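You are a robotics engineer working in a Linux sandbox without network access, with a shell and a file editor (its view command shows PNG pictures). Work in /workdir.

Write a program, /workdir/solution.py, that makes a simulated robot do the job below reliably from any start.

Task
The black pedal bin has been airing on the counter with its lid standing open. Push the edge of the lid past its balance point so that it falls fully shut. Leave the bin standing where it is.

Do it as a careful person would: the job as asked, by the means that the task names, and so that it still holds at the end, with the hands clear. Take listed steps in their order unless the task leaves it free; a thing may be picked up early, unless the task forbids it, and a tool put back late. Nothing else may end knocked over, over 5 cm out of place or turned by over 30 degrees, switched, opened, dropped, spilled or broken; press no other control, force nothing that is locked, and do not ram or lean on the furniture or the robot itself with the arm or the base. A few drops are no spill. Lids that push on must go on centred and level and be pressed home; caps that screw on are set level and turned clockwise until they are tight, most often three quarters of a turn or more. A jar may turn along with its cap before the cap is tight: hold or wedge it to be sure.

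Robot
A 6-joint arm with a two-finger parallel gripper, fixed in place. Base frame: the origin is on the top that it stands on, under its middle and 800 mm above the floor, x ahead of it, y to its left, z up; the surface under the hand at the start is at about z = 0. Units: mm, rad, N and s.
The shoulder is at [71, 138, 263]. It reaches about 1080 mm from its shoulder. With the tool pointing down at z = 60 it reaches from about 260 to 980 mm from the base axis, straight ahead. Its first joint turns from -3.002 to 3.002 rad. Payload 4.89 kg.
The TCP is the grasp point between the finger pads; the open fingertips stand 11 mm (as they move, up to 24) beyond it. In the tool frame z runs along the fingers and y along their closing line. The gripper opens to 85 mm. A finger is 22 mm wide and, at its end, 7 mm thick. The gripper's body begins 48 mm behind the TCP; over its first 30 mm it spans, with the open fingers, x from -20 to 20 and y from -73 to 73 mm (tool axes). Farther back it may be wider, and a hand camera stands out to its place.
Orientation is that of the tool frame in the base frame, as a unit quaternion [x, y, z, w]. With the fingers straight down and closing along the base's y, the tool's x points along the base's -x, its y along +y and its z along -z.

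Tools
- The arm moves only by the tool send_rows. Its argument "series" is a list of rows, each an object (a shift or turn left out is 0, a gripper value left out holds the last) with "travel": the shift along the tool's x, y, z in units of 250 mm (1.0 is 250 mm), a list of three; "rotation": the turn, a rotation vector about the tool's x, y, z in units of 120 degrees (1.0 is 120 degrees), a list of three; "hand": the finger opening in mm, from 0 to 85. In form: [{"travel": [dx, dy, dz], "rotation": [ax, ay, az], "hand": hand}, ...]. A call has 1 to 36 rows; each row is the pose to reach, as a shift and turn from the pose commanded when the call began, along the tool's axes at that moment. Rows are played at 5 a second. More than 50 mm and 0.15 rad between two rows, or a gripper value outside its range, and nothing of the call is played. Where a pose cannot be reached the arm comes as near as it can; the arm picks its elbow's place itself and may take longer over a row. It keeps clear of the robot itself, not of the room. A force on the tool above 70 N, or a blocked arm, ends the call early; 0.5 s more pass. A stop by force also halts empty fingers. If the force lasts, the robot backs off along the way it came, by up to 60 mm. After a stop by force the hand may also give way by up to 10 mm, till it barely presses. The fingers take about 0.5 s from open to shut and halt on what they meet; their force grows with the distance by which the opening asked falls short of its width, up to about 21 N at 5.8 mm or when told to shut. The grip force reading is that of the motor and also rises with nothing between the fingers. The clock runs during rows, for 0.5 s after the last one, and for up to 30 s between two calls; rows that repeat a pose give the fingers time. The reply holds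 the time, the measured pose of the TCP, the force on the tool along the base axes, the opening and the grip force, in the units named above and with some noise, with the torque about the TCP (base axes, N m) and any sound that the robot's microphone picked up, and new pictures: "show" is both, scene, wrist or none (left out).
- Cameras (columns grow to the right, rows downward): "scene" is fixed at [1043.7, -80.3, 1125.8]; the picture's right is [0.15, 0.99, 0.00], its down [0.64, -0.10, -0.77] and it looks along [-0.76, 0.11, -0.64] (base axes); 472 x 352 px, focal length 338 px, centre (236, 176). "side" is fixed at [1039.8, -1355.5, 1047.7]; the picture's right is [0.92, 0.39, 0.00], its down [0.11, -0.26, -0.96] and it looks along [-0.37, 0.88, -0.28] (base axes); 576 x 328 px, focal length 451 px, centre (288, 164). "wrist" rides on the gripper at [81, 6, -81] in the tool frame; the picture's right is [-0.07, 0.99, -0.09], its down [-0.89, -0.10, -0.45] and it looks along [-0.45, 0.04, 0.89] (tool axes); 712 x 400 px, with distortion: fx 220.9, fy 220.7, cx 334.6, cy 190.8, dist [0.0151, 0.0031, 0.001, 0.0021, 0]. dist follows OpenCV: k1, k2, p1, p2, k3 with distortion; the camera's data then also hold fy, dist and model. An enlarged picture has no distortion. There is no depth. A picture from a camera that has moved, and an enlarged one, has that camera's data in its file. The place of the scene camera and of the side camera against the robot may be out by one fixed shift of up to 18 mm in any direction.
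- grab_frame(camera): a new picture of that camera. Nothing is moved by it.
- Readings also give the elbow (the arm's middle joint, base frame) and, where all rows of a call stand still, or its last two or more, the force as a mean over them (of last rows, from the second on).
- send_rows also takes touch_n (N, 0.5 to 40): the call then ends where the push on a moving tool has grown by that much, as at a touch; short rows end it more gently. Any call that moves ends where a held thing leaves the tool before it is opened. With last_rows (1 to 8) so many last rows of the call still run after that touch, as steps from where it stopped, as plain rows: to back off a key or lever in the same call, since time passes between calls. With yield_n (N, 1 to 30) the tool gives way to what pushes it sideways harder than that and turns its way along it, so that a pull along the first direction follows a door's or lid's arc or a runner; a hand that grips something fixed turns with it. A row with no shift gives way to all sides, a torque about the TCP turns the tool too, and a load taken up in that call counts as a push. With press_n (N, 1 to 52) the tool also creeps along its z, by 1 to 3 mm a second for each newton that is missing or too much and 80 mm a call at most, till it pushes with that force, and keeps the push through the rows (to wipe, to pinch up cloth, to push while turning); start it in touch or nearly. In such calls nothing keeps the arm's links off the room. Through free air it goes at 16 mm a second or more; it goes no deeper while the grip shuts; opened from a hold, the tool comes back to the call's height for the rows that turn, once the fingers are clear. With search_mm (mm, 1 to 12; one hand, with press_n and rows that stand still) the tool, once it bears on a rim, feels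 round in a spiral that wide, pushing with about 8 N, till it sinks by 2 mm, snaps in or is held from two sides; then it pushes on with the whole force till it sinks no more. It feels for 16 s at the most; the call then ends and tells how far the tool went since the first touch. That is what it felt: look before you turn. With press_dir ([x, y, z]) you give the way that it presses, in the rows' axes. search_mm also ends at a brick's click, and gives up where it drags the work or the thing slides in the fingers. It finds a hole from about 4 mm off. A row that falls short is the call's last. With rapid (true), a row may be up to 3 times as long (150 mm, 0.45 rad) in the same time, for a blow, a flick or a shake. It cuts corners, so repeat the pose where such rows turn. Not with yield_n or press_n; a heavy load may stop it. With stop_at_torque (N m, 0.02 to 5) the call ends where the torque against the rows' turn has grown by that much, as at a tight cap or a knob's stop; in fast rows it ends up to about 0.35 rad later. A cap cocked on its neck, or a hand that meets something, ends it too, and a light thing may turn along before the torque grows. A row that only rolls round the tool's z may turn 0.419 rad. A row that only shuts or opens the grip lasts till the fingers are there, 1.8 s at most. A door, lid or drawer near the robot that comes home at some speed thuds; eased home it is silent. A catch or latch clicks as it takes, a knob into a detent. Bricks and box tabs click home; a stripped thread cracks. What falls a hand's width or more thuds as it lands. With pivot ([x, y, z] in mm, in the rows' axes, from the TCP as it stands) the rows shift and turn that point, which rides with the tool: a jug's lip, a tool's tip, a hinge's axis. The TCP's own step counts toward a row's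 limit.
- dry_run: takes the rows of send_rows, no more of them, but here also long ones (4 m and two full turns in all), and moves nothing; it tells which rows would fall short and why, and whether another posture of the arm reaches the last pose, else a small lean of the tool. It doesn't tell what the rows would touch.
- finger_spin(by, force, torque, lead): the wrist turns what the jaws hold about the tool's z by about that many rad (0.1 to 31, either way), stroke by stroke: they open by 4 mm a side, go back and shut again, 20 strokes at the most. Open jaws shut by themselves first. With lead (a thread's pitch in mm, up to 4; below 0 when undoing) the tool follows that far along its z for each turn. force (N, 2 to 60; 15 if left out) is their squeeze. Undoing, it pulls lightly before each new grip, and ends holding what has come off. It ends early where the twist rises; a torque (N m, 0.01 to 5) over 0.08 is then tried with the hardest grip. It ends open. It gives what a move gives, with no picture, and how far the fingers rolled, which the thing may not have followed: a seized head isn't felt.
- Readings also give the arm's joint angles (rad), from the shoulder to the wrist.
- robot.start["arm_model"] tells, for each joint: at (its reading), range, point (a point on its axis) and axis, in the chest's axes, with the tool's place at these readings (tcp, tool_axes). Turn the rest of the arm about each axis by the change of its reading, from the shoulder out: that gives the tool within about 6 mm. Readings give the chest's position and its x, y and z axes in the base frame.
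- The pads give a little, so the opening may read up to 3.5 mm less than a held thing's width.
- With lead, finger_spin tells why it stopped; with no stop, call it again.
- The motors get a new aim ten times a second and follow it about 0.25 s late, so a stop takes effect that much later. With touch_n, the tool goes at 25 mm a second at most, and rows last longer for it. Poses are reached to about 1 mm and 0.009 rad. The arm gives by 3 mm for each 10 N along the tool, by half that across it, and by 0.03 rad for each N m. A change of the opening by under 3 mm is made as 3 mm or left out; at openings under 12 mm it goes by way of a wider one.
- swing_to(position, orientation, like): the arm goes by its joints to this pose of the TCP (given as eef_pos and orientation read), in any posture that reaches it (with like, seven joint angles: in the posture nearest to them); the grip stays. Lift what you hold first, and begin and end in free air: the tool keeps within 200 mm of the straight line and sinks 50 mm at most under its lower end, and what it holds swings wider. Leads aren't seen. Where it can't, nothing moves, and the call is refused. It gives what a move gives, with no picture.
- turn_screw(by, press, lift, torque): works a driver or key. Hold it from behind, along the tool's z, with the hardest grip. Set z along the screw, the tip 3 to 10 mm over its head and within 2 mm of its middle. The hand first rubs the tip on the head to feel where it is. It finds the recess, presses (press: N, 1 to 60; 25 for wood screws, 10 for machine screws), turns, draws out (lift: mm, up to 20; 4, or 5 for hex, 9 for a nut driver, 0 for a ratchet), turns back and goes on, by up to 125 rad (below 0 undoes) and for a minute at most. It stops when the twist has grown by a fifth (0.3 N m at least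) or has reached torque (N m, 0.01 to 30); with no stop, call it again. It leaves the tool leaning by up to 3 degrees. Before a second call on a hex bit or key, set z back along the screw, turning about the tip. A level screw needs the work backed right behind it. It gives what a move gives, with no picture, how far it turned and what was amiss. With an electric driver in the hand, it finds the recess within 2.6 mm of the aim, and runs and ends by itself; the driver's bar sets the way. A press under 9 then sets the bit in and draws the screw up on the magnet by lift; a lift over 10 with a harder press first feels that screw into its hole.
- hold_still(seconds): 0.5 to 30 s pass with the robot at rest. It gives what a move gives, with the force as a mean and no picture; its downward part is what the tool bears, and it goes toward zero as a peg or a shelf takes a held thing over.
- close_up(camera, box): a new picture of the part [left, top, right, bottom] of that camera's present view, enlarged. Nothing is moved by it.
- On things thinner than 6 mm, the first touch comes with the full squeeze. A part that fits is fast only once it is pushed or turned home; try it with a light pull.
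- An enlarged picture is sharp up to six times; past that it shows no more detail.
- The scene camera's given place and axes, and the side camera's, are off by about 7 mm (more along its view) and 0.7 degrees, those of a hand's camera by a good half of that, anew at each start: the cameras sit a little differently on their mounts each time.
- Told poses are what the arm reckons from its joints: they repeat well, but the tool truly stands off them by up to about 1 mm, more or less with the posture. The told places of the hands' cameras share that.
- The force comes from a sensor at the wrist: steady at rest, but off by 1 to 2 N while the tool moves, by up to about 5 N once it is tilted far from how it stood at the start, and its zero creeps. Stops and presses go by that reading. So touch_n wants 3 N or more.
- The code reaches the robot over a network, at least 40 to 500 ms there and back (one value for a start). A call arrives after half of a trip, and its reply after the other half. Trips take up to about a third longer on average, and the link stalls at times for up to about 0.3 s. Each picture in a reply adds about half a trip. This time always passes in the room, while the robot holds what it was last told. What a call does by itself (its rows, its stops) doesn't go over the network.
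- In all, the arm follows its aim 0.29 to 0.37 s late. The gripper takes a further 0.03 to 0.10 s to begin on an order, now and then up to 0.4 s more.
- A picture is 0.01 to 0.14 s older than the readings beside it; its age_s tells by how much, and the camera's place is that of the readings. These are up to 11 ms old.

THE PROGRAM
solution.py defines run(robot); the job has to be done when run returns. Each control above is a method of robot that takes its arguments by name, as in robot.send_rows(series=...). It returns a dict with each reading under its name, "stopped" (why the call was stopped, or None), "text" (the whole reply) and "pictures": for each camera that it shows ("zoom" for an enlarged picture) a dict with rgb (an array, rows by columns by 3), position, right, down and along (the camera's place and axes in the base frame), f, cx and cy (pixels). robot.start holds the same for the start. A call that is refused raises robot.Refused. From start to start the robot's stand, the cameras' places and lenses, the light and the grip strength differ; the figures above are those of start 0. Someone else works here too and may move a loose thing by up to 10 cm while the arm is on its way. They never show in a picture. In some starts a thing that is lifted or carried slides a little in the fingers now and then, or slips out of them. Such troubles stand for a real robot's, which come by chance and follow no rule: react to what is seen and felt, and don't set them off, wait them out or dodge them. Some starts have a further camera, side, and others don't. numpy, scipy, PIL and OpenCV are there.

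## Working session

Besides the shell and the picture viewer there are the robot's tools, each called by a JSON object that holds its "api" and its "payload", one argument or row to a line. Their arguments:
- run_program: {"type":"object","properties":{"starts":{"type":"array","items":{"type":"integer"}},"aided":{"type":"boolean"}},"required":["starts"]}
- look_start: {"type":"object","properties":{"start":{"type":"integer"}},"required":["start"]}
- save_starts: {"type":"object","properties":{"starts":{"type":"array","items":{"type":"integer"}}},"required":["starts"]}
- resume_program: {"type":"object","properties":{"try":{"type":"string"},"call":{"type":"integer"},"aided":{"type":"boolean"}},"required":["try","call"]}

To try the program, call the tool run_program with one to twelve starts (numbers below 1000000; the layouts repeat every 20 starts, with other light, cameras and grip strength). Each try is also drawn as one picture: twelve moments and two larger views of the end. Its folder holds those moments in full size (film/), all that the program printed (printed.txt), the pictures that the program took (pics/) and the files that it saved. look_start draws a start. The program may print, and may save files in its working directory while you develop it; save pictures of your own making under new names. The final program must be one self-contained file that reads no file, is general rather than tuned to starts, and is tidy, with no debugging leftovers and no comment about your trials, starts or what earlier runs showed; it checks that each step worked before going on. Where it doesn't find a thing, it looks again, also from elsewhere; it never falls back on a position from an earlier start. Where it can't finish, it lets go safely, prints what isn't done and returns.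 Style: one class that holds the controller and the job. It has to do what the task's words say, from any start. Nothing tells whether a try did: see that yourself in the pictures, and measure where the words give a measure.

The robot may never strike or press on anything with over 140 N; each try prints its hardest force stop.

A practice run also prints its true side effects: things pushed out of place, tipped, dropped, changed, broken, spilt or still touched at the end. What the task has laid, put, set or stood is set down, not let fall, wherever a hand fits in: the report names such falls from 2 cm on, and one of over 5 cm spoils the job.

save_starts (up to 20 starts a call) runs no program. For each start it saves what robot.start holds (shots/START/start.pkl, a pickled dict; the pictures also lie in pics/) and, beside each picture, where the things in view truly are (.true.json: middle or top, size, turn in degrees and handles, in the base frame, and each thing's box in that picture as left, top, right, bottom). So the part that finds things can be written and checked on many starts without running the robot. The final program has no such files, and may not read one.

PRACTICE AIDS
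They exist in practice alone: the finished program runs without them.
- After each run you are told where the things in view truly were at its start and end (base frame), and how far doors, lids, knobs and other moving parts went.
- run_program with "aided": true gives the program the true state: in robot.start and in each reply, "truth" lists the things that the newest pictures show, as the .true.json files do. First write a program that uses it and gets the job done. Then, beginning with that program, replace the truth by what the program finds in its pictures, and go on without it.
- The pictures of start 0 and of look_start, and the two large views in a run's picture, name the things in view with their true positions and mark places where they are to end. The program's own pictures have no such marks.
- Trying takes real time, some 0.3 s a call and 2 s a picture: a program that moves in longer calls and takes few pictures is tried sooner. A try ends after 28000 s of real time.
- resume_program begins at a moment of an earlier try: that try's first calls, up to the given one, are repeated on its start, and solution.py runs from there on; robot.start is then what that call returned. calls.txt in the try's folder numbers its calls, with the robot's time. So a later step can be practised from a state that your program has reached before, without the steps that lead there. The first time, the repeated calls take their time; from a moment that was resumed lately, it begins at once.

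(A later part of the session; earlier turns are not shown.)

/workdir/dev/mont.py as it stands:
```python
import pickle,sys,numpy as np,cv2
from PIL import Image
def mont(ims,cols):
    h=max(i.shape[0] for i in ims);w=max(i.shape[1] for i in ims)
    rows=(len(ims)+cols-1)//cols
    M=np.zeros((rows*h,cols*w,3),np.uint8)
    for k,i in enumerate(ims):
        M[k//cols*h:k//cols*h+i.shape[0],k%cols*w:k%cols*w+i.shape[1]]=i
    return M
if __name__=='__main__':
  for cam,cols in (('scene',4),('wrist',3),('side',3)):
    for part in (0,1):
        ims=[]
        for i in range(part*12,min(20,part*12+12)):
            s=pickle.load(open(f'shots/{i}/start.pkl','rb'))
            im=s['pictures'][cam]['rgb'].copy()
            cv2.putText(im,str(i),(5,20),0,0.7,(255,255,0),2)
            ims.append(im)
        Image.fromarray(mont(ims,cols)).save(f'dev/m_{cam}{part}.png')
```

```bash
cd /workdir; ls runs/002_start1 runs/002_start1/pics; cut -c1-420 runs/002_start1/printed.txt | head -48 | sed 's/| orientation[^|]*//; s/| opening.*joint angles/| q/; s/| elbow.*//'
```

```text
runs/002_start1:
calls.txt
film
film.png
log.pkl
pics
printed.txt
solution.py

runs/002_start1/pics:
000_scene.json
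000_scene.png
000_side.json
000_side.png
000_wrist.json
000_wrist.png
001_scene.json
001_scene.png
002_zoom.json
002_zoom.png
003_zoom.json
003_zoom.png
004_scene.json
004_scene.png
004_wrist.json
004_wrist.png
005_scene.json
005_scene.png
005_wrist.json
005_wrist.png
006_scene.json
006_scene.png
006_wrist.json
006_wrist.png
007_wrist.json
007_wrist.png
008_wrist.json
008_wrist.png
009_wrist.json
009_wrist.png
011_wrist.json
011_wrist.png
012_wrist.json
012_wrist.png
013_wrist.json
013_wrist.png
014_wrist.json
014_wrist.png
017_scene.json
017_scene.png
019_scene.json
019_scene.png
021_scene.json
021_scene.png
022_scene.json
022_scene.png
022_wrist.json
022_wrist.png
dict_keys(['stopped', 'text', 'time_s', 'eef_pos', 'orientation', 'force', 'wrist_torque', 'opening', 'finger_force', 'joint angles', 'elbow', 'chest position', 'chest axes', 'truth', 'pictures', 'arm_model']) [{'name': 'pedal bin lid', 'centre': [695.0, -552.0, 472.0], 'handles': [[692.0, -552.0, 608.0]], 'moves': 'turns', 'axis': [0.1, 0.99, 0.0], 'pivot': [672.0, -550.0, 347.0], 'now': 94.0, 'shut_open': [0.0, 94.
   truth [(94.0, [672.0, -550.0, 347.0])]
dict_keys(['stopped', 'text', 'taken', 'truth', 'pictures']) taken
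   truth [(94.0, [672.0, -550.0, 347.0])]
1.56 times; it has an f, cx and cy of its own {'position': array([   7.7, -684.2, 1261.3]), 'right': array([ 0.511 , -0.8596,  0.    ]), 'down': array([-0.6233, -0.3705, -0.6887]), 'along': array([ 0.592 ,  0.3519, -0.7251]), 'f': 693.4, 'cx': 114.8, 'cy': 76.7, 'age_s': 0.055, 'rgb': (352, 472, 3)}
   truth [(94.0, [672.0, -550.0, 347.0])]
1.73 times; it has an f, cx and cy of its own {'position': array([-658.9, -590.9,  917. ]), 'right': array([ 0.1595, -0.9872,  0.    ]), 'down': array([-0.2377, -0.0384, -0.9706]), 'along': array([ 0.9582,  0.1548, -0.2408]), 'f': 777.9, 'cx': 200.0, 'cy': 44.9, 'age_s': 0.042, 'rgb': (328, 576, 3)}
GO 24 [ 574. -406.  733.] time_s: 6.2 | eef_pos: [574.0, -405.5, 732.5] | force: [-2.1, -4.4, -1.9] | wrist_torque: [0.24, -0.3, 0.48] | q: [-0.937, 0.033, 0.0, 1.21, 2.098, 1.405, 2.164] 
   truth [(94.0, [672.0, -550.0, 347.0])]
GO 4 [ 682. -500.  693.] time_s: 8.1 | eef_pos: [682.1, -499.5, 693.6] | force: [-1.5, -3.9, -2.4] | wrist_torque: [0.13, -0.29, 0.4] | q: [-0.885, 0.384, 0.0, 0.883, 2.128, 1.445, 2.199] 
   truth [(94.0, [672.0, -550.0, 347.0])]
GO 3 [ 733. -545.  635.] time_s: 12.6 | eef_pos: [732.4, -545.4, 634.6] | force: [-2.4, -2.9, -2.4] | wrist_torque: [0.08, -0.37, 0.39] | q: [-0.869, 0.546, 0.0, 0.794, 2.204, 1.456, 2.208] 
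   truth [(94.0, [672.0, -550.0, 347.0])]
GO 2 [ 677. -551.  618.] time_s: 15.9 | eef_pos: [677.8, -548.7, 621.0] | force: [-0.4, -1.6, 3.7] | wrist_torque: [0.4, -0.12, 0.32] | q: [-0.937, 0.421, 0.0, 1.021, 2.297, 1.408, 2.171] 
   truth [(86.9, [672.0, -550.0, 347.0])]
: [[1.0, 0.0, 0.0001], [0.0, 1.0, -0.0001], [-0.0001, 0.0001, 1.0]]
GO 1 [ 658. -549.  617.] time_s: 17.6 | eef_pos: [657.7, -547.4, 619.1] | force: [-1.7, 2.1, 7.1] | wrist_torque: [0.53, -0.15, 0.31] | q: [-0.967, 0.377, 0.0, 1.084, 2.307, 1.377, 2.152] 
   truth [(82.5, [672.0, -550.0, 347.0])]
: [[1.0, 0.0, 0.0002], [0.0, 1.0, -0.0003], [-0.0002, 0.0003, 1.0]]
GO 1 [ 640. -547.  614.] time_s: 19.2 | eef_pos: [638.7, -547.3, 615.1] | force: [-2.8, 3.2, 9.3] | wrist_torque: [0.51, -0.11, 0.25] | q: [-0.99, 0.339, 0.0, 1.148, 2.332, 1.365, 2.133] 
   truth [(77.3, [676.0, -554.0, 347.0])]
: [[1.0, 0.0, 0.0003], [0.0, 1.0, -0.0003], [-0.0003, 0.0003, 1.0]]
GO 1 [ 621. -545.  610.] time_s: 20.8 | eef_pos: [621.4, -545.2, 610.5] | force: [-3.6, 3.9, 9.0] | wrist_torque: [0.51, -0.1, 0.28] | q: [-1.012, 0.3, 0.0, 1.211, 2.356, 1.349, 2.114] 
   truth [(73.0, [677.0, -556.0, 347.0])]
: [[1.0, 0.0, 0.0003], [0.0, 1.0, -0.0003], [-0.0003, 0.0003, 1.0]]
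GO 1 [ 603. -544.  605.] time_s: 22.4 | eef_pos: [603.1, -544.6, 602.5] | force: [-4.1, 0.9, 7.1] | wrist_torque: [0.45, -0.1, 0.35] | q: [-1.038, 0.265, 0.0, 1.278, 2.384, 1.332, 2.093] 
   truth [(68.2, [680.0, -558.0, 347.0])]
: [[1.0, 0.0, 0.0002], [0.0, 1.0, -0.0002], [-0.0002, 0.0002, 1.0]]
GO 1 [ 585. -542.  598.] time_s: 24.0 | eef_pos: [586.4, -543.5, 595.5] | force: [-3.2, -2.8, 1.5] | wrist_torque: [0.26, -0.23, 0.45] | q: [-1.065, 0.232, 0.0, 1.335, 2.405, 1.309, 2.086] 
   truth [(64.3, [680.0, -558.0, 347.0])]
: [[1.0, 0.0, 0.0001], [0.0, 1.0, -0.0001], [-0.0001, 0.0001, 1.0]]
GO 1 [ 560. -539.  586.] time_s: 26.1 | eef_pos: [560.0, -540.2, 584.5] | force: [-0.4, -4.0, -1.8] | wrist_torque: [0.21, -0.17, 0.33] | q: [-1.103, 0.182, 0.0, 1.424, 2.438, 1.283, 2.059] 
   truth [(28.9, [680.0, -558.0, 347.0])]
: [[1.0, 0.0, 0.0], [0.0, 1.0, 0.0], [0.0, 0.0, 1.0]]
time_s: 27.7
eef_pos: [560.1, -540.2, 584.5]
orientation: [0.906, 0.048, 0.301, 0.294]
force: [-0.5, -3.9, -1.4]
mean force: [-0.44, -3.85, -1.62]
wrist_torque: [0.24, -0.14, 0.32]
opening: 0.0
finger_force: 28.1
joint angles: [-1.103, 0.182, 0.0, 1.424, 2.438, 1.283, 2.061]
elbow: [100.9, -66.1, 681.1]
chest position: [-0.0, -0.1, 263.1]
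chest axes: [[1.0, 0.0, 0.0], [0.0, 1.0, 0.0], [0.0, 0.0, 1.0]]
heard: thud
   truth [(-0.0, [680.0, -558.0, 347.0])]
```

View /workdir/runs/002_start1/film.png

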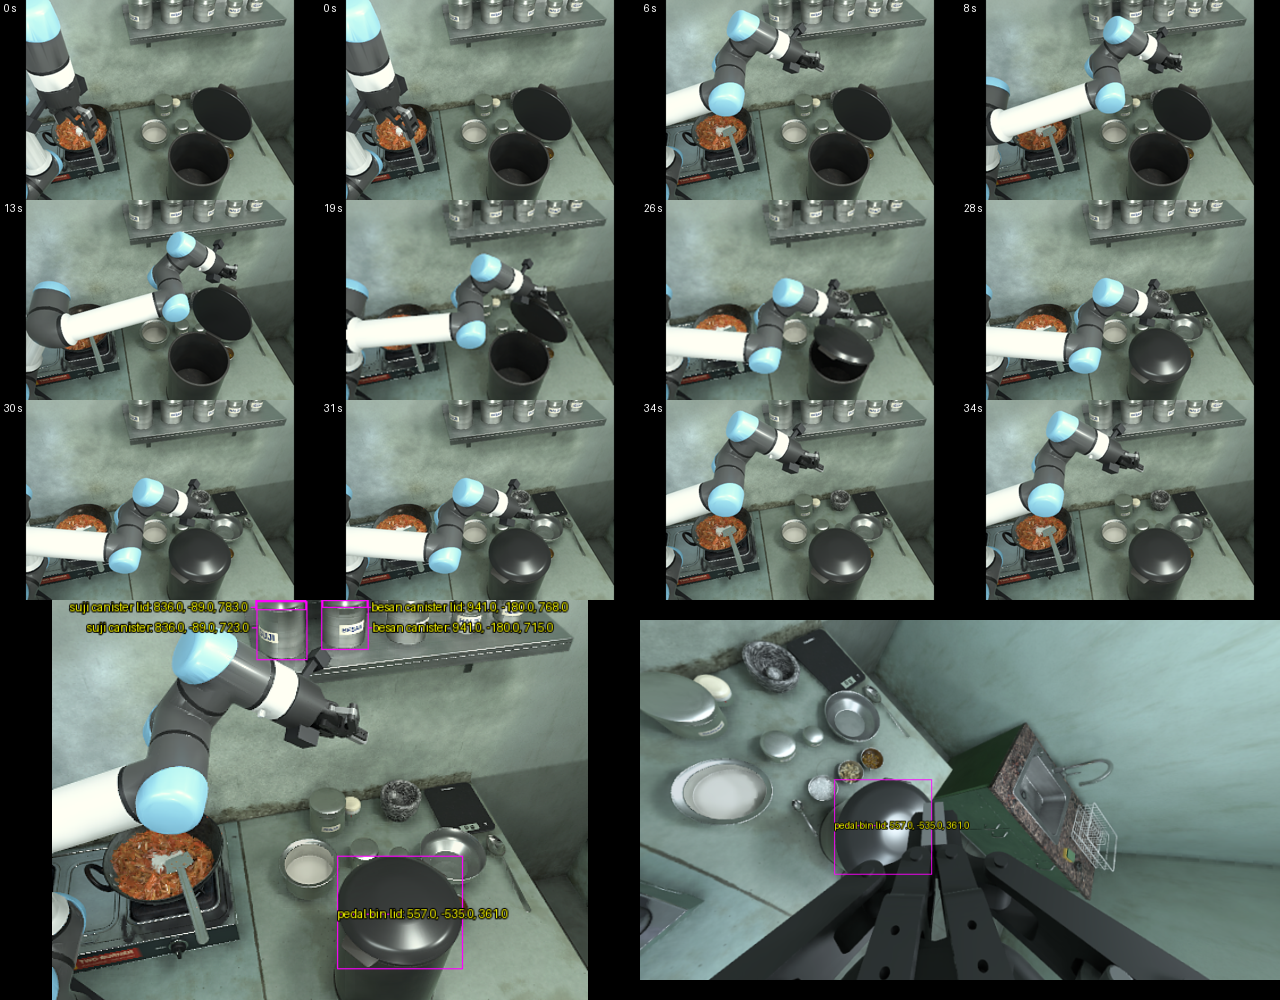

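```bash
cd /workdir; python3 -c "
import sys;sys.path.insert(0,'dev')
from mont import mont
from PIL import Image
import numpy as np
g=lambda a:(255*(a/255.)**0.7).astype(np.uint8)
ims=[g(np.array(Image.open(f'runs/002_start1/pics/{n}.png').convert('RGB'))) for n in ('002_zoom','003_zoom','004_wrist','005_wrist','006_wrist','009_wrist')]
Image.fromarray(mont(ims,2)).save('dev/a.png')"
```

```text
(no output)
```

View /workdir/dev/a.png

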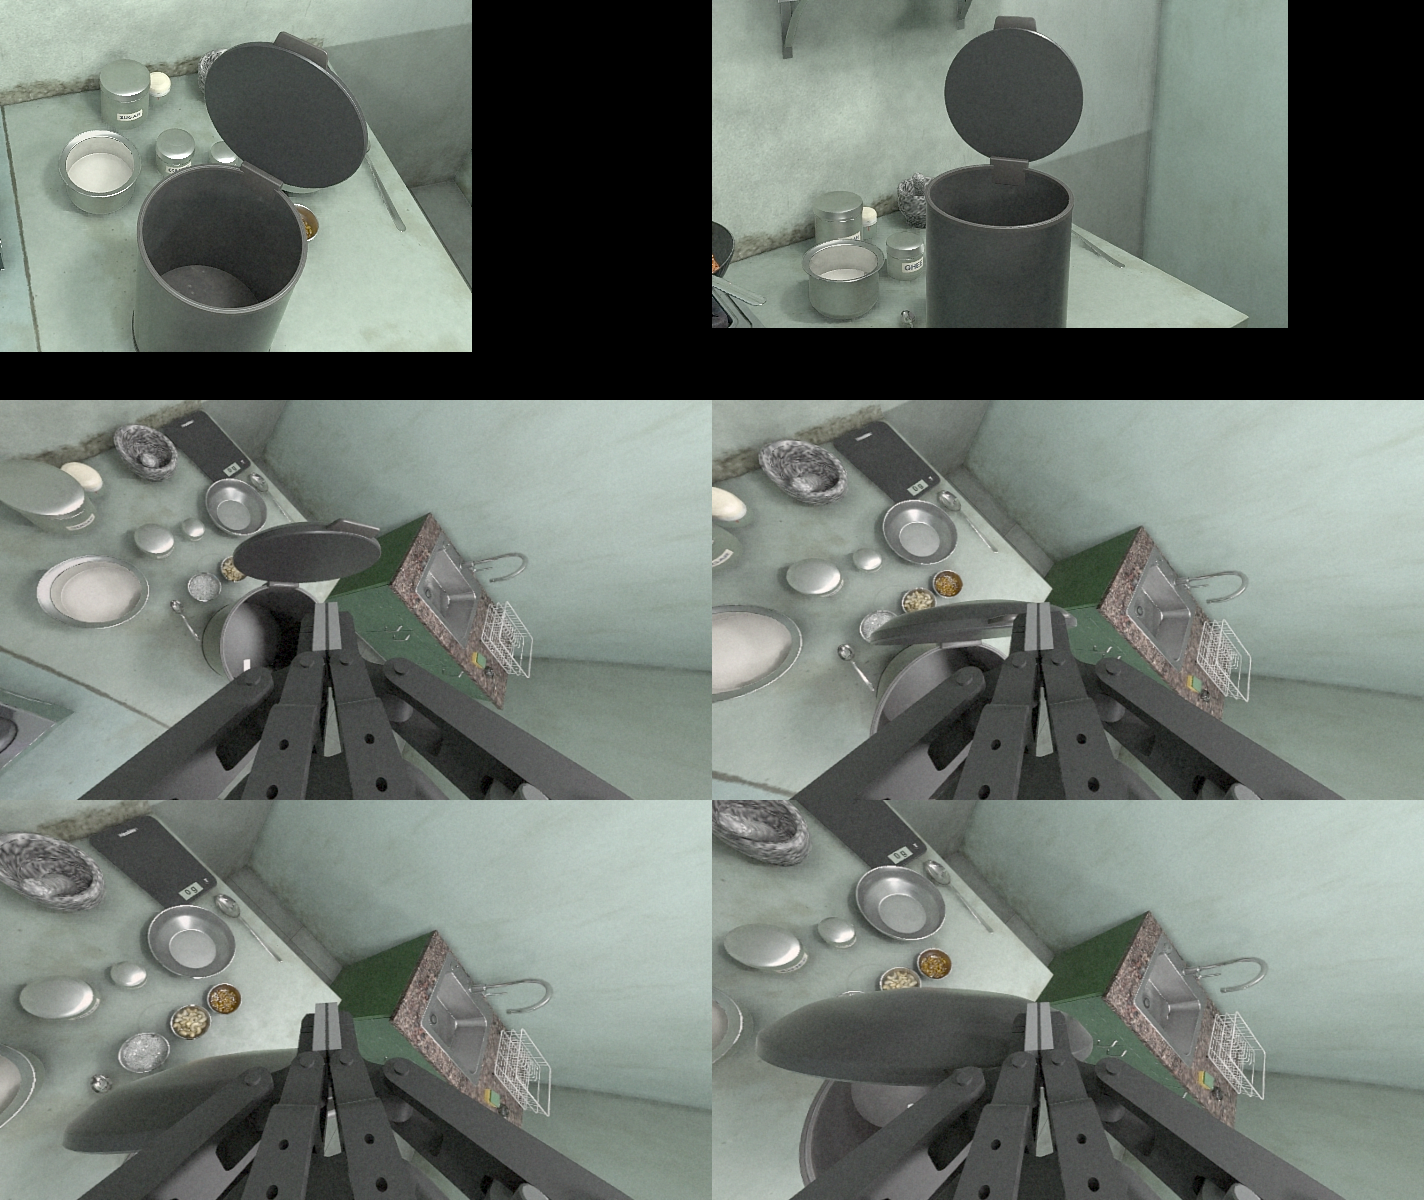

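```bash
cd /workdir; python3 -c "
import pickle,numpy as np
from scipy.spatial.transform import Rotation as R
for i in range(20):
    s=pickle.load(open(f'shots/{i}/start.pkl','rb'));p=s['pictures']['wrist'];M=R.from_quat(s['orientation']).as_matrix()
    print(i,p.get('model'),p.get('dist'),p['cx'],p['cy'],np.round(M.T@(p['position']-s['eef_pos'])),np.round(M.T@p['along'],2),s['joint angles'])
"
cat > dev/vis.py <<'E'
import cv2
import numpy as np
from types import SimpleNamespace
from scipy.ndimage import map_coordinates
from scipy.optimize import least_squares

UP = np.array([0.0, 0.0, 1.0])
def turn(v): return cv2.Rodrigues(np.asarray(v, float))[0]
def ring(r, z, n=48):
    a = np.arange(n) * 2 * np.pi / n
    return np.c_[r * np.cos(a), r * np.sin(a), np.full(n, float(z))]
D=dict(hinge=125.5,mouth=115,zm=-3,rim=125,zr0=-3,zr1=-12,body=123,lid=124,zl0=0,zl1=9,zd1=18,zd2=25,zd3=28,tab=147,tabw=38,zt0=0,zt1=5)
def model(D):
    body=np.r_[ring(D['rim'],D['zr0']),ring(D['body'],-330)]
    lid=np.r_[ring(D['lid'],D['zl0']),ring(D['lid']-2,D['zl1']),ring(100,D['zd1']),ring(60,D['zd2']),ring(15,D['zd3'])]
    tab=np.array([[x,y,z] for x in (110,D['tab']) for y in (-D['tabw'],D['tabw']) for z in (D['zt0'],D['zt1'])],float)
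    return body,lid,tab,ring(D['mouth'],D['zm'])
def place(pose,pts,on_lid,H):
    a=pose[4]*on_lid
    u=pts[:,0]+H
    p=np.c_[u*np.cos(a)-pts[:,2]*np.sin(a)-H,pts[:,1],u*np.sin(a)+pts[:,2]*np.cos(a)]
    return pose[:3]+pose[5]*p@turn(UP*pose[3]).T
def make_view(p):
    K=np.array([[p['f'],0,p['cx']-.5],[0,p.get('fy',p['f']),p['cy']-.5],[0,0,1]])
    rgb=p['rgb']
    if p.get('dist') is not None: rgb=cv2.undistort(rgb,K,np.array(p['dist'],float))
    g=cv2.GaussianBlur(rgb.astype(np.float32).mean(2),(0,0),0.6)
    return SimpleNamespace(K=K,rgb=rgb,grey=g,pos=np.array(p['position']),axes=np.array([p['right'],p['down'],p['along']]))
def project(v,P,off):
    c=((P-v.pos)@v.axes.T-off[:3])@turn(off[3:])
    return c[...,:2]/np.maximum(c[...,2:],20)*v.K[[0,1],[0,1]]+v.K[:2,2]
def outline(v,pose,off,D):
    parts=model(D); on=[0,1,1,0]; hulls=[];ids=[];base=0;out=[]
    for P,o in zip(parts,on):
        uv=project(v,place(pose,P,o,D['hinge']),off).astype(np.float32)
        i=cv2.convexHull(uv,returnPoints=False)[:,0]; hulls.append(uv[i]); ids.append(i+base); base+=len(P)
    for k,(h,i) in enumerate(zip(hulls,ids)):
        e=np.roll(h,-1,0)-h; L=np.linalg.norm(e,axis=1); c=np.r_[0,np.cumsum(L)]
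        s=np.arange(1,c[-1],3.); j=np.searchsorted(c,s)-1; t=(s-c[j])/L[j]
        uv=h[j]+e[j]*t[:,None]; n=np.c_[e[j,1],-e[j,0]]/L[j,None]
        for q in range(len(s)):
            if not(4<uv[q,0]<v.grey.shape[1]-5 and 4<uv[q,1]<v.grey.shape[0]-5): continue
            if any(cv2.pointPolygonTest(hulls[m],tuple(map(float,uv[q])),True)>-1.5 for m in ((1,2) if k==3 else range(3)) if m!=k): continue
            out.append((i[j[q]],i[(j[q]+1)%len(i)],t[q],on[k],*uv[q],*n[q],k))
    return np.array(out)
def pts(o,D):
    A=np.vstack(model(D)); return A[o[:,0].astype(int)]*(1-o[:,2:3])+A[o[:,1].astype(int)]*o[:,2:3]
def edges(v,uv,n,k):
    s=np.arange(-k-.5,k+.51,.25)
    q=uv[:,None]+n[:,None]*s[None,:,None]
    I=map_coordinates(v.grey,[q[...,1],q[...,0]],order=3,mode='nearest')
    g=(I[:,4:]-I[:,:-4]); s=s[2:-2]
    j=(g*np.exp(-.5*(s/k)**2*.5)).argmax(1); r=np.arange(len(j))
    ok=(g[r,j]>4)&(j>0)&(j<len(s)-1)
    return uv+n*s[j,None],ok
E
cat > dev/calib.py <<'E'
import sys;sys.path.insert(0,'dev')
from vis import *
from mont import mont
import pickle,json
from PIL import Image
V=[]
for i in range(20):
    s=pickle.load(open(f'shots/{i}/start.pkl','rb'))
    L=json.load(open(f'shots/{i}/pics/000_scene.true.json'))['things']; L=[x for x in L if 'bin' in x['name']][0]
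    d=np.cross(UP,L['axis']);d/=np.linalg.norm(d)
    pose=np.r_[L['pivot']+d*125.5,np.arctan2(d[1],d[0]),np.radians(L['now']),1]
    for c,p in s['pictures'].items():
        if c=='wrist' and i not in (0,2,4,5,6,7,8,9,10,15,19): continue
        v=make_view(p); v.pose=pose; v.off=np.zeros(6); v.name=f'{i}{c}'; v.sig=np.array([4,4,4,.007,.007,.007] if c=='wrist' else [12,12,12,.012,.012,.012])
        o=outline(v,pose,v.off,D)
        lg=np.log(cv2.GaussianBlur(v.grey,(0,0),1.2)+10);gy,gx=np.gradient(lg);best=(-1e9,)
        for dx in range(-20,21):
            for dy in range(-20,21):
                x=np.clip(o[:,4]+dx+.5,0,lg.shape[1]-1).astype(int);y=np.clip(o[:,5]+dy+.5,0,lg.shape[0]-1).astype(int)
                best=max(best,(np.tanh((gx[y,x]*o[:,6]+gy[y,x]*o[:,7])*10).sum(),dx,dy))
        v.off[3]=best[2]/v.K[0,0]; v.off[4]=-best[1]/v.K[0,0]
        V.append(v)
keys=[k for k in D if k not in('hinge','zr1')];D0=dict(D)
for it,k in enumerate((5,4,3,2,2,2,2)):
    A=np.eye(len(keys))/25;b=-np.array([D[q]-D0[q] for q in keys])/25
    for v in V:
        o=outline(v,v.pose,v.off,D); o=o[pts(o,D)[:,2]>-280]; e,ok=edges(v,o[:,4:6],o[:,6:8],k); o=o[ok];e=e[ok]
        def res(off,D=D): return np.r_[((project(v,place(v.pose,pts(o,D),o[:,3],D['hinge']),off)-e)*o[:,6:8]).sum(1)/.5,off/v.sig]
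        r=least_squares(res,v.off,loss='cauchy',x_scale=v.sig); v.off=r.x; r0=res(r.x); v.rms=np.median(abs(r0))*.5
        w=1/np.sqrt(1+r0**2)
        Jo=np.array([(res(r.x+np.eye(6)[j]*v.sig*.01)-r0)*w for j in range(6)]).T
        Jd=np.array([(res(r.x,{**D,q:D[q]+.1})-r0)*10*w for q in keys]).T
        Jd-=Jo@np.linalg.lstsq(Jo,Jd,rcond=None)[0]
        A+=Jd.T@Jd;b-=Jd.T@(r0*w)
    if it:
        for q,x in zip(keys,np.linalg.solve(A,b)): D[q]+=x
    print({q:round(float(D[q]),1) for q in keys},np.mean([v.rms for v in V]))
for c in ('scene','side','wrist'):
    O=np.array([v.off for v in V if c in v.name]);print(c,np.round(O.mean(0),3),np.round(O.std(0),3))
ims=[]
for v in V:
    if v.name in ('0wrist','2wrist','9wrist','10wrist','5wrist','0scene','9scene','12scene'):
        o=outline(v,v.pose,v.off,D); lo=o[:,4:6].min(0)-10; S=440/(o[:,4:6].max(0)+10-lo).max()
        im=cv2.warpAffine((255*(v.rgb/255.)**.6).astype(np.uint8),np.array([[S,0,-S*lo[0]],[0,S,-S*lo[1]]]),(440,440),flags=cv2.INTER_CUBIC)
        for q in o: cv2.circle(im,tuple(np.round((q[4:6]-lo)*S).astype(int).tolist()),1,(255,255*int(q[8]==3),0),-1)
        ims.append(im)
Image.fromarray(mont(ims,4)).save('dev/a.png')
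E
time python3 dev/calib.py
```

```text
0 radial [0.0151 0.0031 0.001  0.0021 0.    ] 334.6 190.8 [ 80.   7. -82.] [-0.45  0.04  0.89] [-0.079, 0.209, 0.0, 0.342, 0.552, 1.571, -0.079]
1 radial [-0.0143  0.025  -0.0009  0.0018  0.    ] 334.6 189.4 [ 78.   2. -83.] [-0.49  0.    0.87] [-1.504, 0.023, 0.0, 0.581, 0.606, 1.571, -1.503]
2 radial [ 0.0177 -0.0139  0.0008 -0.0004  0.    ] 343.7 201.2 [ 82.   2. -83.] [-0.36 -0.    0.93] [-0.621, -0.052, 0.0, 0.654, 0.606, 1.571, -0.62]
3 radial [ 0.053  -0.0028  0.0006  0.0002  0.    ] 357.2 194.6 [ 77.  -2. -78.] [-0.42 -0.02  0.91] [-1.447, -0.005, 0.0, 0.635, 0.632, 1.569, -1.445]
4 radial [ 0.0588  0.001   0.0011 -0.0016  0.    ] 358.0 199.2 [ 77.   5. -79.] [-0.45 -0.02  0.89] [-1.696, 0.248, 0.0, 0.318, 0.565, 1.571, -1.696]
5 radial [ 0.0466 -0.0029 -0.0001 -0.0005  0.    ] 350.6 201.0 [ 78.   1. -83.] [-0.49 -0.01  0.87] [0.344, -0.042, 0.0, 0.675, 0.632, 1.571, 0.344]
6 radial [ 0.0452 -0.0021 -0.0005  0.0021  0.    ] 349.9 208.0 [ 79.  -3. -82.] [-0.51 -0.04  0.86] [-0.421, -0.066, 0.0, 0.686, 0.62, 1.571, -0.419]
7 radial [-0.0083  0.012  -0.0002  0.      0.    ] 354.0 201.3 [ 83.   2. -83.] [-0.36  0.05  0.93] [-1.613, 0.342, 0.0, 0.171, 0.515, 1.569, -1.613]
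8 radial [ 0.0547  0.0004 -0.0007 -0.003   0.    ] 344.0 198.7 [ 83.   1. -78.] [-0.44 -0.07  0.9 ] [-1.487, 0.302, 0.0, 0.237, 0.539, 1.571, -1.487]
9 radial [ 0.009   0.0006 -0.0014 -0.0016  0.    ] 350.1 197.1 [ 78.   4. -78.] [-0.46 -0.06  0.89] [-0.627, -0.063, 0.0, 0.682, 0.62, 1.569, -0.627]
10 radial [ 0.051 -0.018  0.001  0.     0.   ] 358.1 188.0 [ 83.   6. -82.] [-0.36 -0.03  0.93] [-0.592, -0.052, 0.0, 0.653, 0.6, 1.569, -0.588]
11 radial [ 0.0125  0.0025 -0.0002  0.0004  0.    ] 377.4 188.0 [ 76.   3. -85.] [-0.45  0.04  0.89] [-0.305, -0.058, 0.0, 0.667, 0.609, 1.571, -0.305]
12 radial [ 0.0587 -0.0103  0.0011  0.0019  0.    ] 354.8 197.0 [ 81.   3. -82.] [-0.43 -0.06  0.9 ] [0.248, -0.063, 0.0, 1.41, 1.347, 1.569, 0.248]
13 radial [ 0.0186 -0.0084  0.0002 -0.001   0.    ] 362.0 201.5 [ 78.  -1. -84.] [-0.37  0.    0.93] [0.138, -0.098, 0.0, 1.44, 1.342, 1.571, 0.14]
14 radial [-0.011  -0.0056 -0.0002 -0.001   0.    ] 343.1 202.2 [ 77.   1. -85.] [-0.47  0.05  0.88] [-0.501, -0.059, 0.0, 0.668, 0.611, 1.571, -0.501]
15 radial [-0.0058  0.0079 -0.0017 -0.0012  0.    ] 334.6 195.6 [ 79.  -5. -79.] [-0.49 -0.06  0.87] [-1.08, -0.042, 0.0, 0.668, 0.627, 1.571, -1.082]
16 radial [ 0.0535 -0.0166  0.0002 -0.0006  0.    ] 367.3 201.6 [ 80.   1. -83.] [-0.38 -0.03  0.93] [-1.56, 0.4, 0.0, 0.04, 0.442, 1.571, -1.56]
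17 radial [ 0.0405 -0.0239  0.0006  0.0012  0.    ] 366.6 192.9 [ 85.   7. -82.] [-0.38 -0.07  0.92] [-1.025, -0.047, 0.0, 0.672, 0.625, 1.573, -1.023]
18 radial [ 0.0229  0.0158 -0.      0.0006  0.    ] 368.9 191.6 [ 84.  -1. -82.] [-0.43  0.05  0.9 ] [-0.799, -0.045, 0.0, 0.649, 0.604, 1.571, -0.799]
19 radial [ 0.0088 -0.0091  0.0005  0.0001  0.    ] 359.9 199.5 [ 75.  -2. -79.] [-0.51 -0.05  0.86] [-1.363, -0.003, 0.0, 0.618, 0.614, 1.571, -1.363]
{'mouth': 115.0, 'zm': -3.0, 'rim': 125.0, 'zr0': -3.0, 'body': 123.0, 'lid': 124.0, 'zl0': 0.0, 'zl1': 9.0, 'zd1': 18.0, 'zd2': 25.0, 'zd3': 28.0, 'tab': 147.0, 'tabw': 38.0, 'zt0': 0.0, 'zt1': 5.0} 0.49574934346629984
{'mouth': 115.5, 'zm': -2.1, 'rim': 123.5, 'zr0': -2.2, 'body': 120.5, 'lid': 124.4, 'zl0': 0.2, 'zl1': 9.9, 'zd1': 19.5, 'zd2': 26.0, 'zd3': 27.4, 'tab': 145.4, 'tabw': 36.6, 'zt0': 0.5, 'zt1': 5.8} 0.4584898352775252
{'mouth': 115.7, 'zm': -2.1, 'rim': 123.1, 'zr0': -2.3, 'body': 119.2, 'lid': 124.5, 'zl0': 0.1, 'zl1': 10.4, 'zd1': 20.8, 'zd2': 26.1, 'zd3': 23.7, 'tab': 144.5, 'tabw': 35.9, 'zt0': 0.6, 'zt1': 6.3} 0.2973501655777871
{'mouth': 115.7, 'zm': -2.5, 'rim': 123.1, 'zr0': -2.6, 'body': 118.5, 'lid': 124.6, 'zl0': -0.1, 'zl1': 10.5, 'zd1': 22.0, 'zd2': 26.0, 'zd3': 28.0, 'tab': 144.0, 'tabw': 35.6, 'zt0': 0.6, 'zt1': 6.6} 0.22362298087684723
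{'mouth': 115.7, 'zm': -2.7, 'rim': 123.1, 'zr0': -2.8, 'body': 118.2, 'lid': 124.6, 'zl0': -0.2, 'zl1': 10.6, 'zd1': 23.2, 'zd2': 26.0, 'zd3': 27.6, 'tab': 143.7, 'tabw': 35.3, 'zt0': 0.6, 'zt1': 6.9} 0.21988372463368236
{'mouth': 115.7, 'zm': -2.9, 'rim': 123.1, 'zr0': -2.9, 'body': 118.1, 'lid': 124.6, 'zl0': -0.2, 'zl1': 10.6, 'zd1': 24.2, 'zd2': 26.0, 'zd3': 26.7, 'tab': 143.5, 'tabw': 35.1, 'zt0': 0.5, 'zt1': 7.2} 0.23858823774308222
{'mouth': 115.7, 'zm': -2.9, 'rim': 123.0, 'zr0': -2.9, 'body': 118.0, 'lid': 124.5, 'zl0': -0.4, 'zl1': 10.5, 'zd1': 24.7, 'zd2': 25.6, 'zd3': 24.5, 'tab': 143.2, 'tabw': 34.9, 'zt0': 0.4, 'zt1': 7.5} 0.23956373797110483
scene [ 1.688e+00  1.072e+00  8.429e+00 -5.000e-03  3.000e-03  2.000e-03] [6.658e+00 3.309e+00 8.922e+00 8.000e-03 8.000e-03 6.000e-03]
side [-9.05e-01  7.04e+00  1.25e-01 -2.00e-03 -2.00e-03 -1.00e-03] [3.162e+00 3.511e+00 5.441e+00 5.000e-03 5.000e-03 3.000e-03]
wrist [ 1.762e+00 -7.817e+00 -4.346e+00 -6.000e-03 -3.000e-03 -5.000e-03] [3.76  8.572 8.615 0.009 0.009 0.019]
real	0m12.189s
user	0m12.152s
sys	0m0.204s
```

View /workdir/dev/a.png

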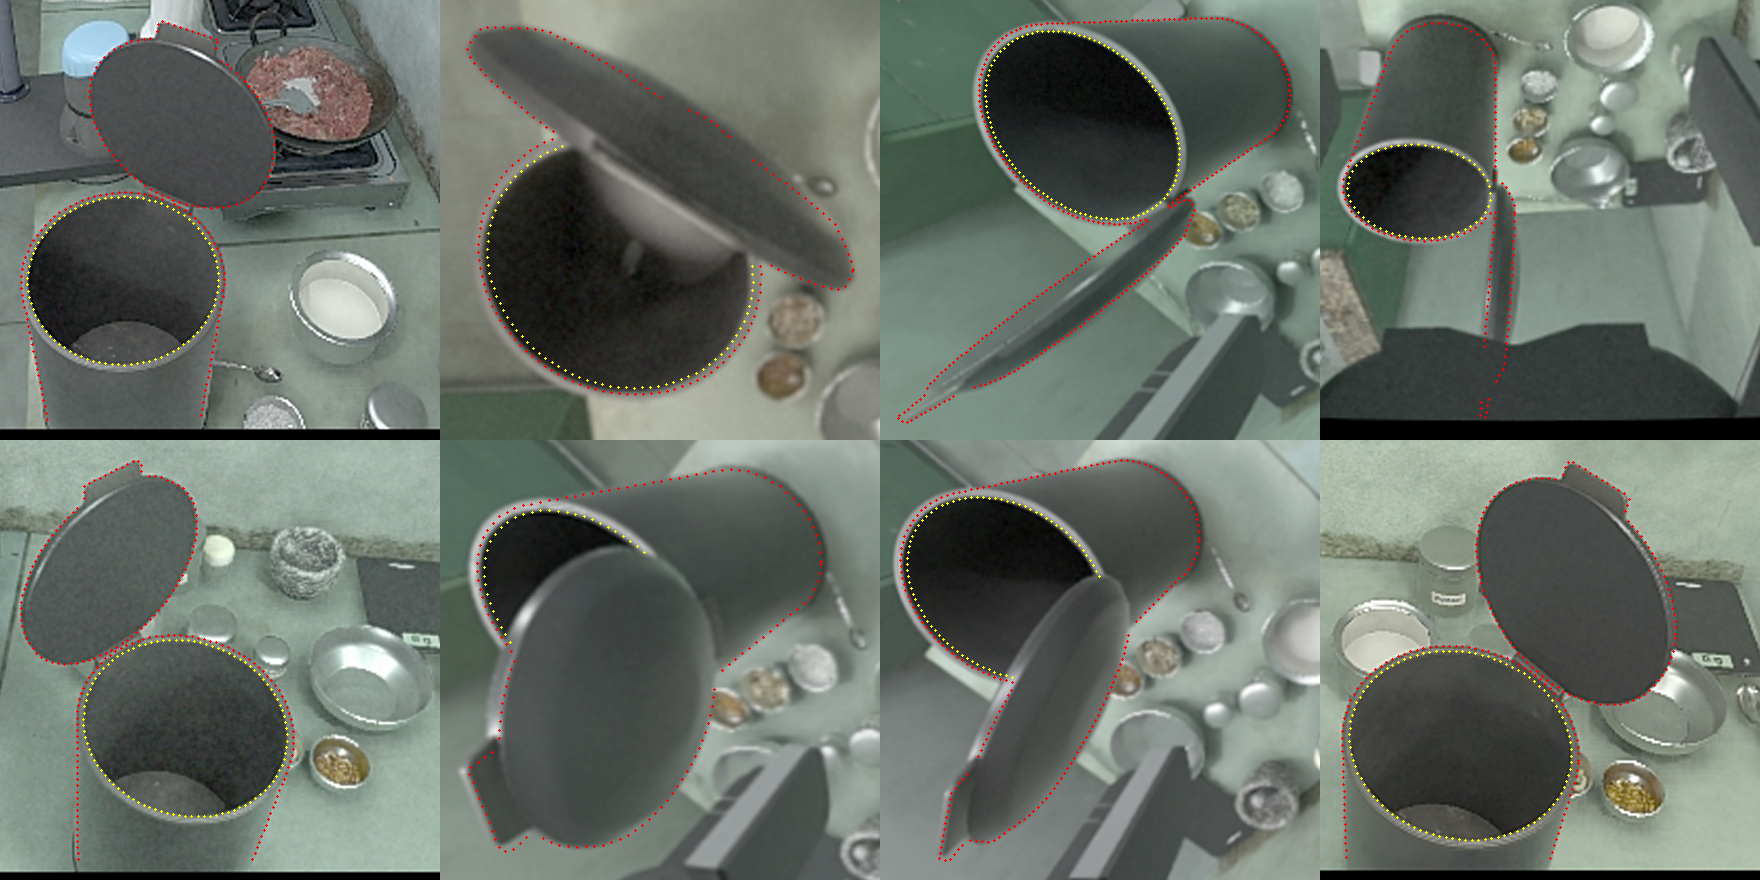

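```bash
cd /workdir; python3 - <<'E'
s=open('dev/vis.py').read()
s=s.replace("ring(D['rim'],D['zr0']),ring(D['body'],-330)","ring(D['rim'],-3),ring(D['body'],-330)")
s=s.replace("            if not(4<","            if k==0 and (i[j[q]]<48)==(i[(j[q]+1)%len(i)]<48): continue\n            if not(4<")
s=s.replace("rim=125","rim=120").replace("body=123","body=120").replace("tab=147,tabw=38","tab=144,tabw=35")
open('dev/vis.py','w').write(s)
E
python3 dev/calib.py | tail -5
```

```text
{'mouth': 115.8, 'zm': -3.0, 'rim': 121.7, 'zr0': -3.0, 'body': 119.7, 'lid': 124.8, 'zl0': 0.4, 'zl1': 10.9, 'zd1': 25.1, 'zd2': 25.5, 'zd3': 28.0, 'tab': 143.4, 'tabw': 35.0, 'zt0': 1.9, 'zt1': 7.7} 0.13644640857954562
{'mouth': 115.8, 'zm': -3.1, 'rim': 121.7, 'zr0': -3.0, 'body': 119.6, 'lid': 124.7, 'zl0': 0.2, 'zl1': 10.8, 'zd1': 25.3, 'zd2': 25.0, 'zd3': 23.6, 'tab': 143.2, 'tabw': 34.9, 'zt0': 1.8, 'zt1': 7.8} 0.14633580380982775
scene [ 1.140e+00  4.160e+00  6.553e+00 -2.000e-03  4.000e-03  2.000e-03] [6.320e+00 2.796e+00 8.971e+00 8.000e-03 8.000e-03 6.000e-03]
side [-1.250e+00  6.078e+00 -1.810e-01 -2.000e-03 -1.000e-03 -1.000e-03] [3.476e+00 3.774e+00 5.082e+00 5.000e-03 5.000e-03 3.000e-03]
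wrist [ 2.880e-01 -6.040e-01 -2.077e+00  1.000e-03 -1.000e-03  3.000e-03] [1.741e+00 4.694e+00 6.194e+00 6.000e-03 4.000e-03 8.000e-03]
```

{"api": "save_starts", "payload": {
  "starts": [20,21,22,23,24,25,26,27,28,29,30,31,32,33,34,35,36,37,38,39]
}}

```text
shots/20: start.pkl, pics/000_scene.true.json, pics/000_wrist.true.json, pics/000_side.true.json
shots/21: start.pkl, pics/000_scene.true.json, pics/000_wrist.true.json, pics/000_side.true.json
shots/22: start.pkl, pics/000_scene.true.json, pics/000_wrist.true.json, pics/000_side.true.json
shots/23: start.pkl, pics/000_scene.true.json, pics/000_wrist.true.json, pics/000_side.true.json
shots/24: start.pkl, pics/000_scene.true.json, pics/000_wrist.true.json, pics/000_side.true.json
shots/25: start.pkl, pics/000_scene.true.json, pics/000_wrist.true.json, pics/000_side.true.json
shots/26: start.pkl, pics/000_scene.true.json, pics/000_wrist.true.json, pics/000_side.true.json
shots/27: start.pkl, pics/000_scene.true.json, pics/000_wrist.true.json, pics/000_side.true.json
shots/28: start.pkl, pics/000_scene.true.json, pics/000_wrist.true.json, pics/000_side.true.json
shots/29: start.pkl, pics/000_scene.true.json, pics/000_wrist.true.json, pics/000_side.true.json
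shots/30: start.pkl, pics/000_scene.true.json, pics/000_wrist.true.json, pics/000_side.true.json
shots/31: start.pkl, pics/000_scene.true.json, pics/000_wrist.true.json, pics/000_side.true.json
shots/32: start.pkl, pics/000_scene.true.json, pics/000_wrist.true.json, pics/000_side.true.json
shots/33: start.pkl, pics/000_scene.true.json, pics/000_wrist.true.json, pics/000_side.true.json
shots/34: start.pkl, pics/000_scene.true.json, pics/000_wrist.true.json, pics/000_side.true.json
shots/35: start.pkl, pics/000_scene.true.json, pics/000_wrist.true.json, pics/000_side.true.json
shots/36: start.pkl, pics/000_scene.true.json, pics/000_wrist.true.json, pics/000_side.true.json
shots/37: start.pkl, pics/000_scene.true.json, pics/000_wrist.true.json, pics/000_side.true.json
shots/38: start.pkl, pics/000_scene.true.json, pics/000_wrist.true.json, pics/000_side.true.json
shots/39: start.pkl, pics/000_scene.true.json, pics/000_wrist.true.json, pics/000_side.true.json
```

{"api": "save_starts", "payload": {
  "starts": [5040,5041,5042,5043,5044,5045,5046,5047,5048,5049,5050,5051,5052,5053,5054,5055,5056,5057,5058,5059]
}}

```text
shots/5040: start.pkl, pics/000_scene.true.json, pics/000_wrist.true.json, pics/000_side.true.json
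shots/5041: start.pkl, pics/000_scene.true.json, pics/000_wrist.true.json, pics/000_side.true.json
shots/5042: start.pkl, pics/000_scene.true.json, pics/000_wrist.true.json, pics/000_side.true.json
shots/5043: start.pkl, pics/000_scene.true.json, pics/000_wrist.true.json, pics/000_side.true.json
shots/5044: start.pkl, pics/000_scene.true.json, pics/000_wrist.true.json, pics/000_side.true.json
shots/5045: start.pkl, pics/000_scene.true.json, pics/000_wrist.true.json, pics/000_side.true.json
shots/5046: start.pkl, pics/000_scene.true.json, pics/000_wrist.true.json, pics/000_side.true.json
shots/5047: start.pkl, pics/000_scene.true.json, pics/000_wrist.true.json, pics/000_side.true.json
shots/5048: start.pkl, pics/000_scene.true.json, pics/000_wrist.true.json, pics/000_side.true.json
shots/5049: start.pkl, pics/000_scene.true.json, pics/000_wrist.true.json, pics/000_side.true.json
shots/5050: start.pkl, pics/000_scene.true.json, pics/000_wrist.true.json, pics/000_side.true.json
shots/5051: start.pkl, pics/000_scene.true.json, pics/000_wrist.true.json, pics/000_side.true.json
shots/5052: start.pkl, pics/000_scene.true.json, pics/000_wrist.true.json, pics/000_side.true.json
shots/5053: start.pkl, pics/000_scene.true.json, pics/000_wrist.true.json, pics/000_side.true.json
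shots/5054: start.pkl, pics/000_scene.true.json, pics/000_wrist.true.json, pics/000_side.true.json
shots/5055: start.pkl, pics/000_scene.true.json, pics/000_wrist.true.json, pics/000_side.true.json
shots/5056: start.pkl, pics/000_scene.true.json, pics/000_wrist.true.json, pics/000_side.true.json
shots/5057: start.pkl, pics/000_scene.true.json, pics/000_wrist.true.json, pics/000_side.true.json
shots/5058: start.pkl, pics/000_scene.true.json, pics/000_wrist.true.json, pics/000_side.true.json
shots/5059: start.pkl, pics/000_scene.true.json, pics/000_wrist.true.json, pics/000_side.true.json
```

```bash
cd /workdir; python3 - <<'E'
import pickle,json,numpy as np
for i in range(20):
    line=''
    for b in (0,20,5040):
        s=pickle.load(open(f'shots/{i+b}/start.pkl','rb'))
        L=[x for x in json.load(open(f'shots/{i+b}/pics/000_scene.true.json'))['things'] if 'bin' in x['name']][0]
        d=np.cross([0,0,1],L['axis'])
        line+=f" | {np.int_(L['pivot'])} {np.degrees(np.arctan2(d[1],d[0])):.0f} {L['now']:.0f} {np.linalg.norm(np.subtract(L['handles'][0],L['pivot'])):.0f} e{np.int_(s['eef_pos'])}"
    print(i,line)
E
```

```text
0  | [444  60 349] -38 94 262 e[463 103 770] | [444  60 349] -38 94 262 e[351 119 532] | [444  60 349] -38 94 262 e[351 119 532]
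1  | [ 672 -550  347] 174 94 262 e[ 215 -323  769] | [ 672 -550  347] 174 94 262 e[470 229 532] | [ 672 -550  347] 174 94 262 e[ 340 -186  768]
2  | [ 574 -445  346] -145 94 263 e[382 -66 768] | [ 574 -445  346] -145 94 263 e[ 343 -180  768] | [ 574 -445  346] -145 94 263 e[ 356 -153  792]
3  | [ 701 -482  340] 174 92 262 e[ 234 -309  762] | [ 701 -482  340] 174 92 262 e[ 351 -163  762] | [ 701 -482  340] 174 92 262 e[375 -97 762]
4  | [ 596 -500  343] -143 89 262 e[ 141 -427  763] | [ 596 -500  343] -143 89 262 e[379 -80 764] | [ 596 -500  343] -143 89 262 e[ 214 -423  764]
5  | [908 187 340] -97 87 261 e[310 232 761] | [908 187 340] -97 87 261 e[315 226 761] | [908 187 340] -97 87 261 e[ 338 -191  761]
6  | [ 657 -373  342] -162 94 263 e[388   0 764] | [ 657 -373  342] -162 94 263 e[ 335 -196  764] | [ 657 -373  342] -162 94 263 e[ 211 -424  764]
7  | [ 569 -338  341] -118 94 262 e[ 175 -440  763] | [ 569 -338  341] -118 94 262 e[377 -86 762] | [ 569 -338  341] -118 94 262 e[ 320 -217  762]
8  | [ 483 -344  341] -78 89 262 e[ 229 -415  762] | [ 483 -344  341] -78 89 262 e[ 183 -341  797] | [ 483 -344  341] -78 89 262 e[ 265 -282  762]
9  | [ 547 -432  342] -95 94 263 e[383 -68 764] | [ 547 -432  342] -95 94 263 e[473 217 532] | [ 547 -432  342] -95 94 263 e[ 365 -131  763]
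10  | [ 539 -362  347] -116 94 262 e[383 -55 768] | [ 539 -362  347] -116 94 262 e[472 226 532] | [ 539 -362  347] -116 94 262 e[ 294 -252  768]
11  | [484 685 345] -35 94 262 e[386  38 766] | [484 685 345] -35 94 262 e[211 325 766] | [484 685 345] -35 94 262 e[125 366 766]
12  | [ 690 -527  349] 179 94 262 e[468 242 531] | [ 690 -527  349] 179 94 262 e[380 -75 770] | [ 690 -527  349] 179 94 262 e[468 242 532]
13  | [ 590 -481  346] -142 94 262 e[477 193 532] | [ 590 -481  346] -142 94 262 e[ 345 -175  768] | [ 590 -481  346] -142 94 262 e[ 369 -118  767]
14  | [ 656 -467  345] 172 87 261 e[387 -26 766] | [ 656 -467  345] 172 87 261 e[ 300 -245  766] | [ 656 -467  345] 172 87 261 e[471  38 532]
15  | [ 588 -360  341] -106 94 263 e[ 324 -212  763] | [ 588 -360  341] -106 94 263 e[ 280 -267  762] | [ 588 -360  341] -106 94 263 e[ 241 -408  762]
16  | [ 628 -469  346] -158 91 262 e[ 198 -430  767] | [ 628 -469  346] -158 91 262 e[ 203 -428  767] | [ 628 -469  346] -158 91 262 e[472 221 532]
17  | [ 660 -436  341] 176 94 263 e[ 334 -195  763] | [ 660 -436  341] 176 94 263 e[383 -60 763] | [ 660 -436  341] 176 94 263 e[473  50 533]
18  | [ 652 -491  347] 178 89 262 e[ 367 -124  768] | [ 652 -491  347] 178 89 262 e[ 218 -320  768] | [ 652 -491  347] 178 89 262 e[ 349 -169  768]
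19  | [ 534 -372  345] -98 90 262 e[ 258 -289  766] | [ 534 -372  345] -98 90 262 e[470 232 532] | [ 534 -372  345] -98 90 262 e[470 232 532]
```

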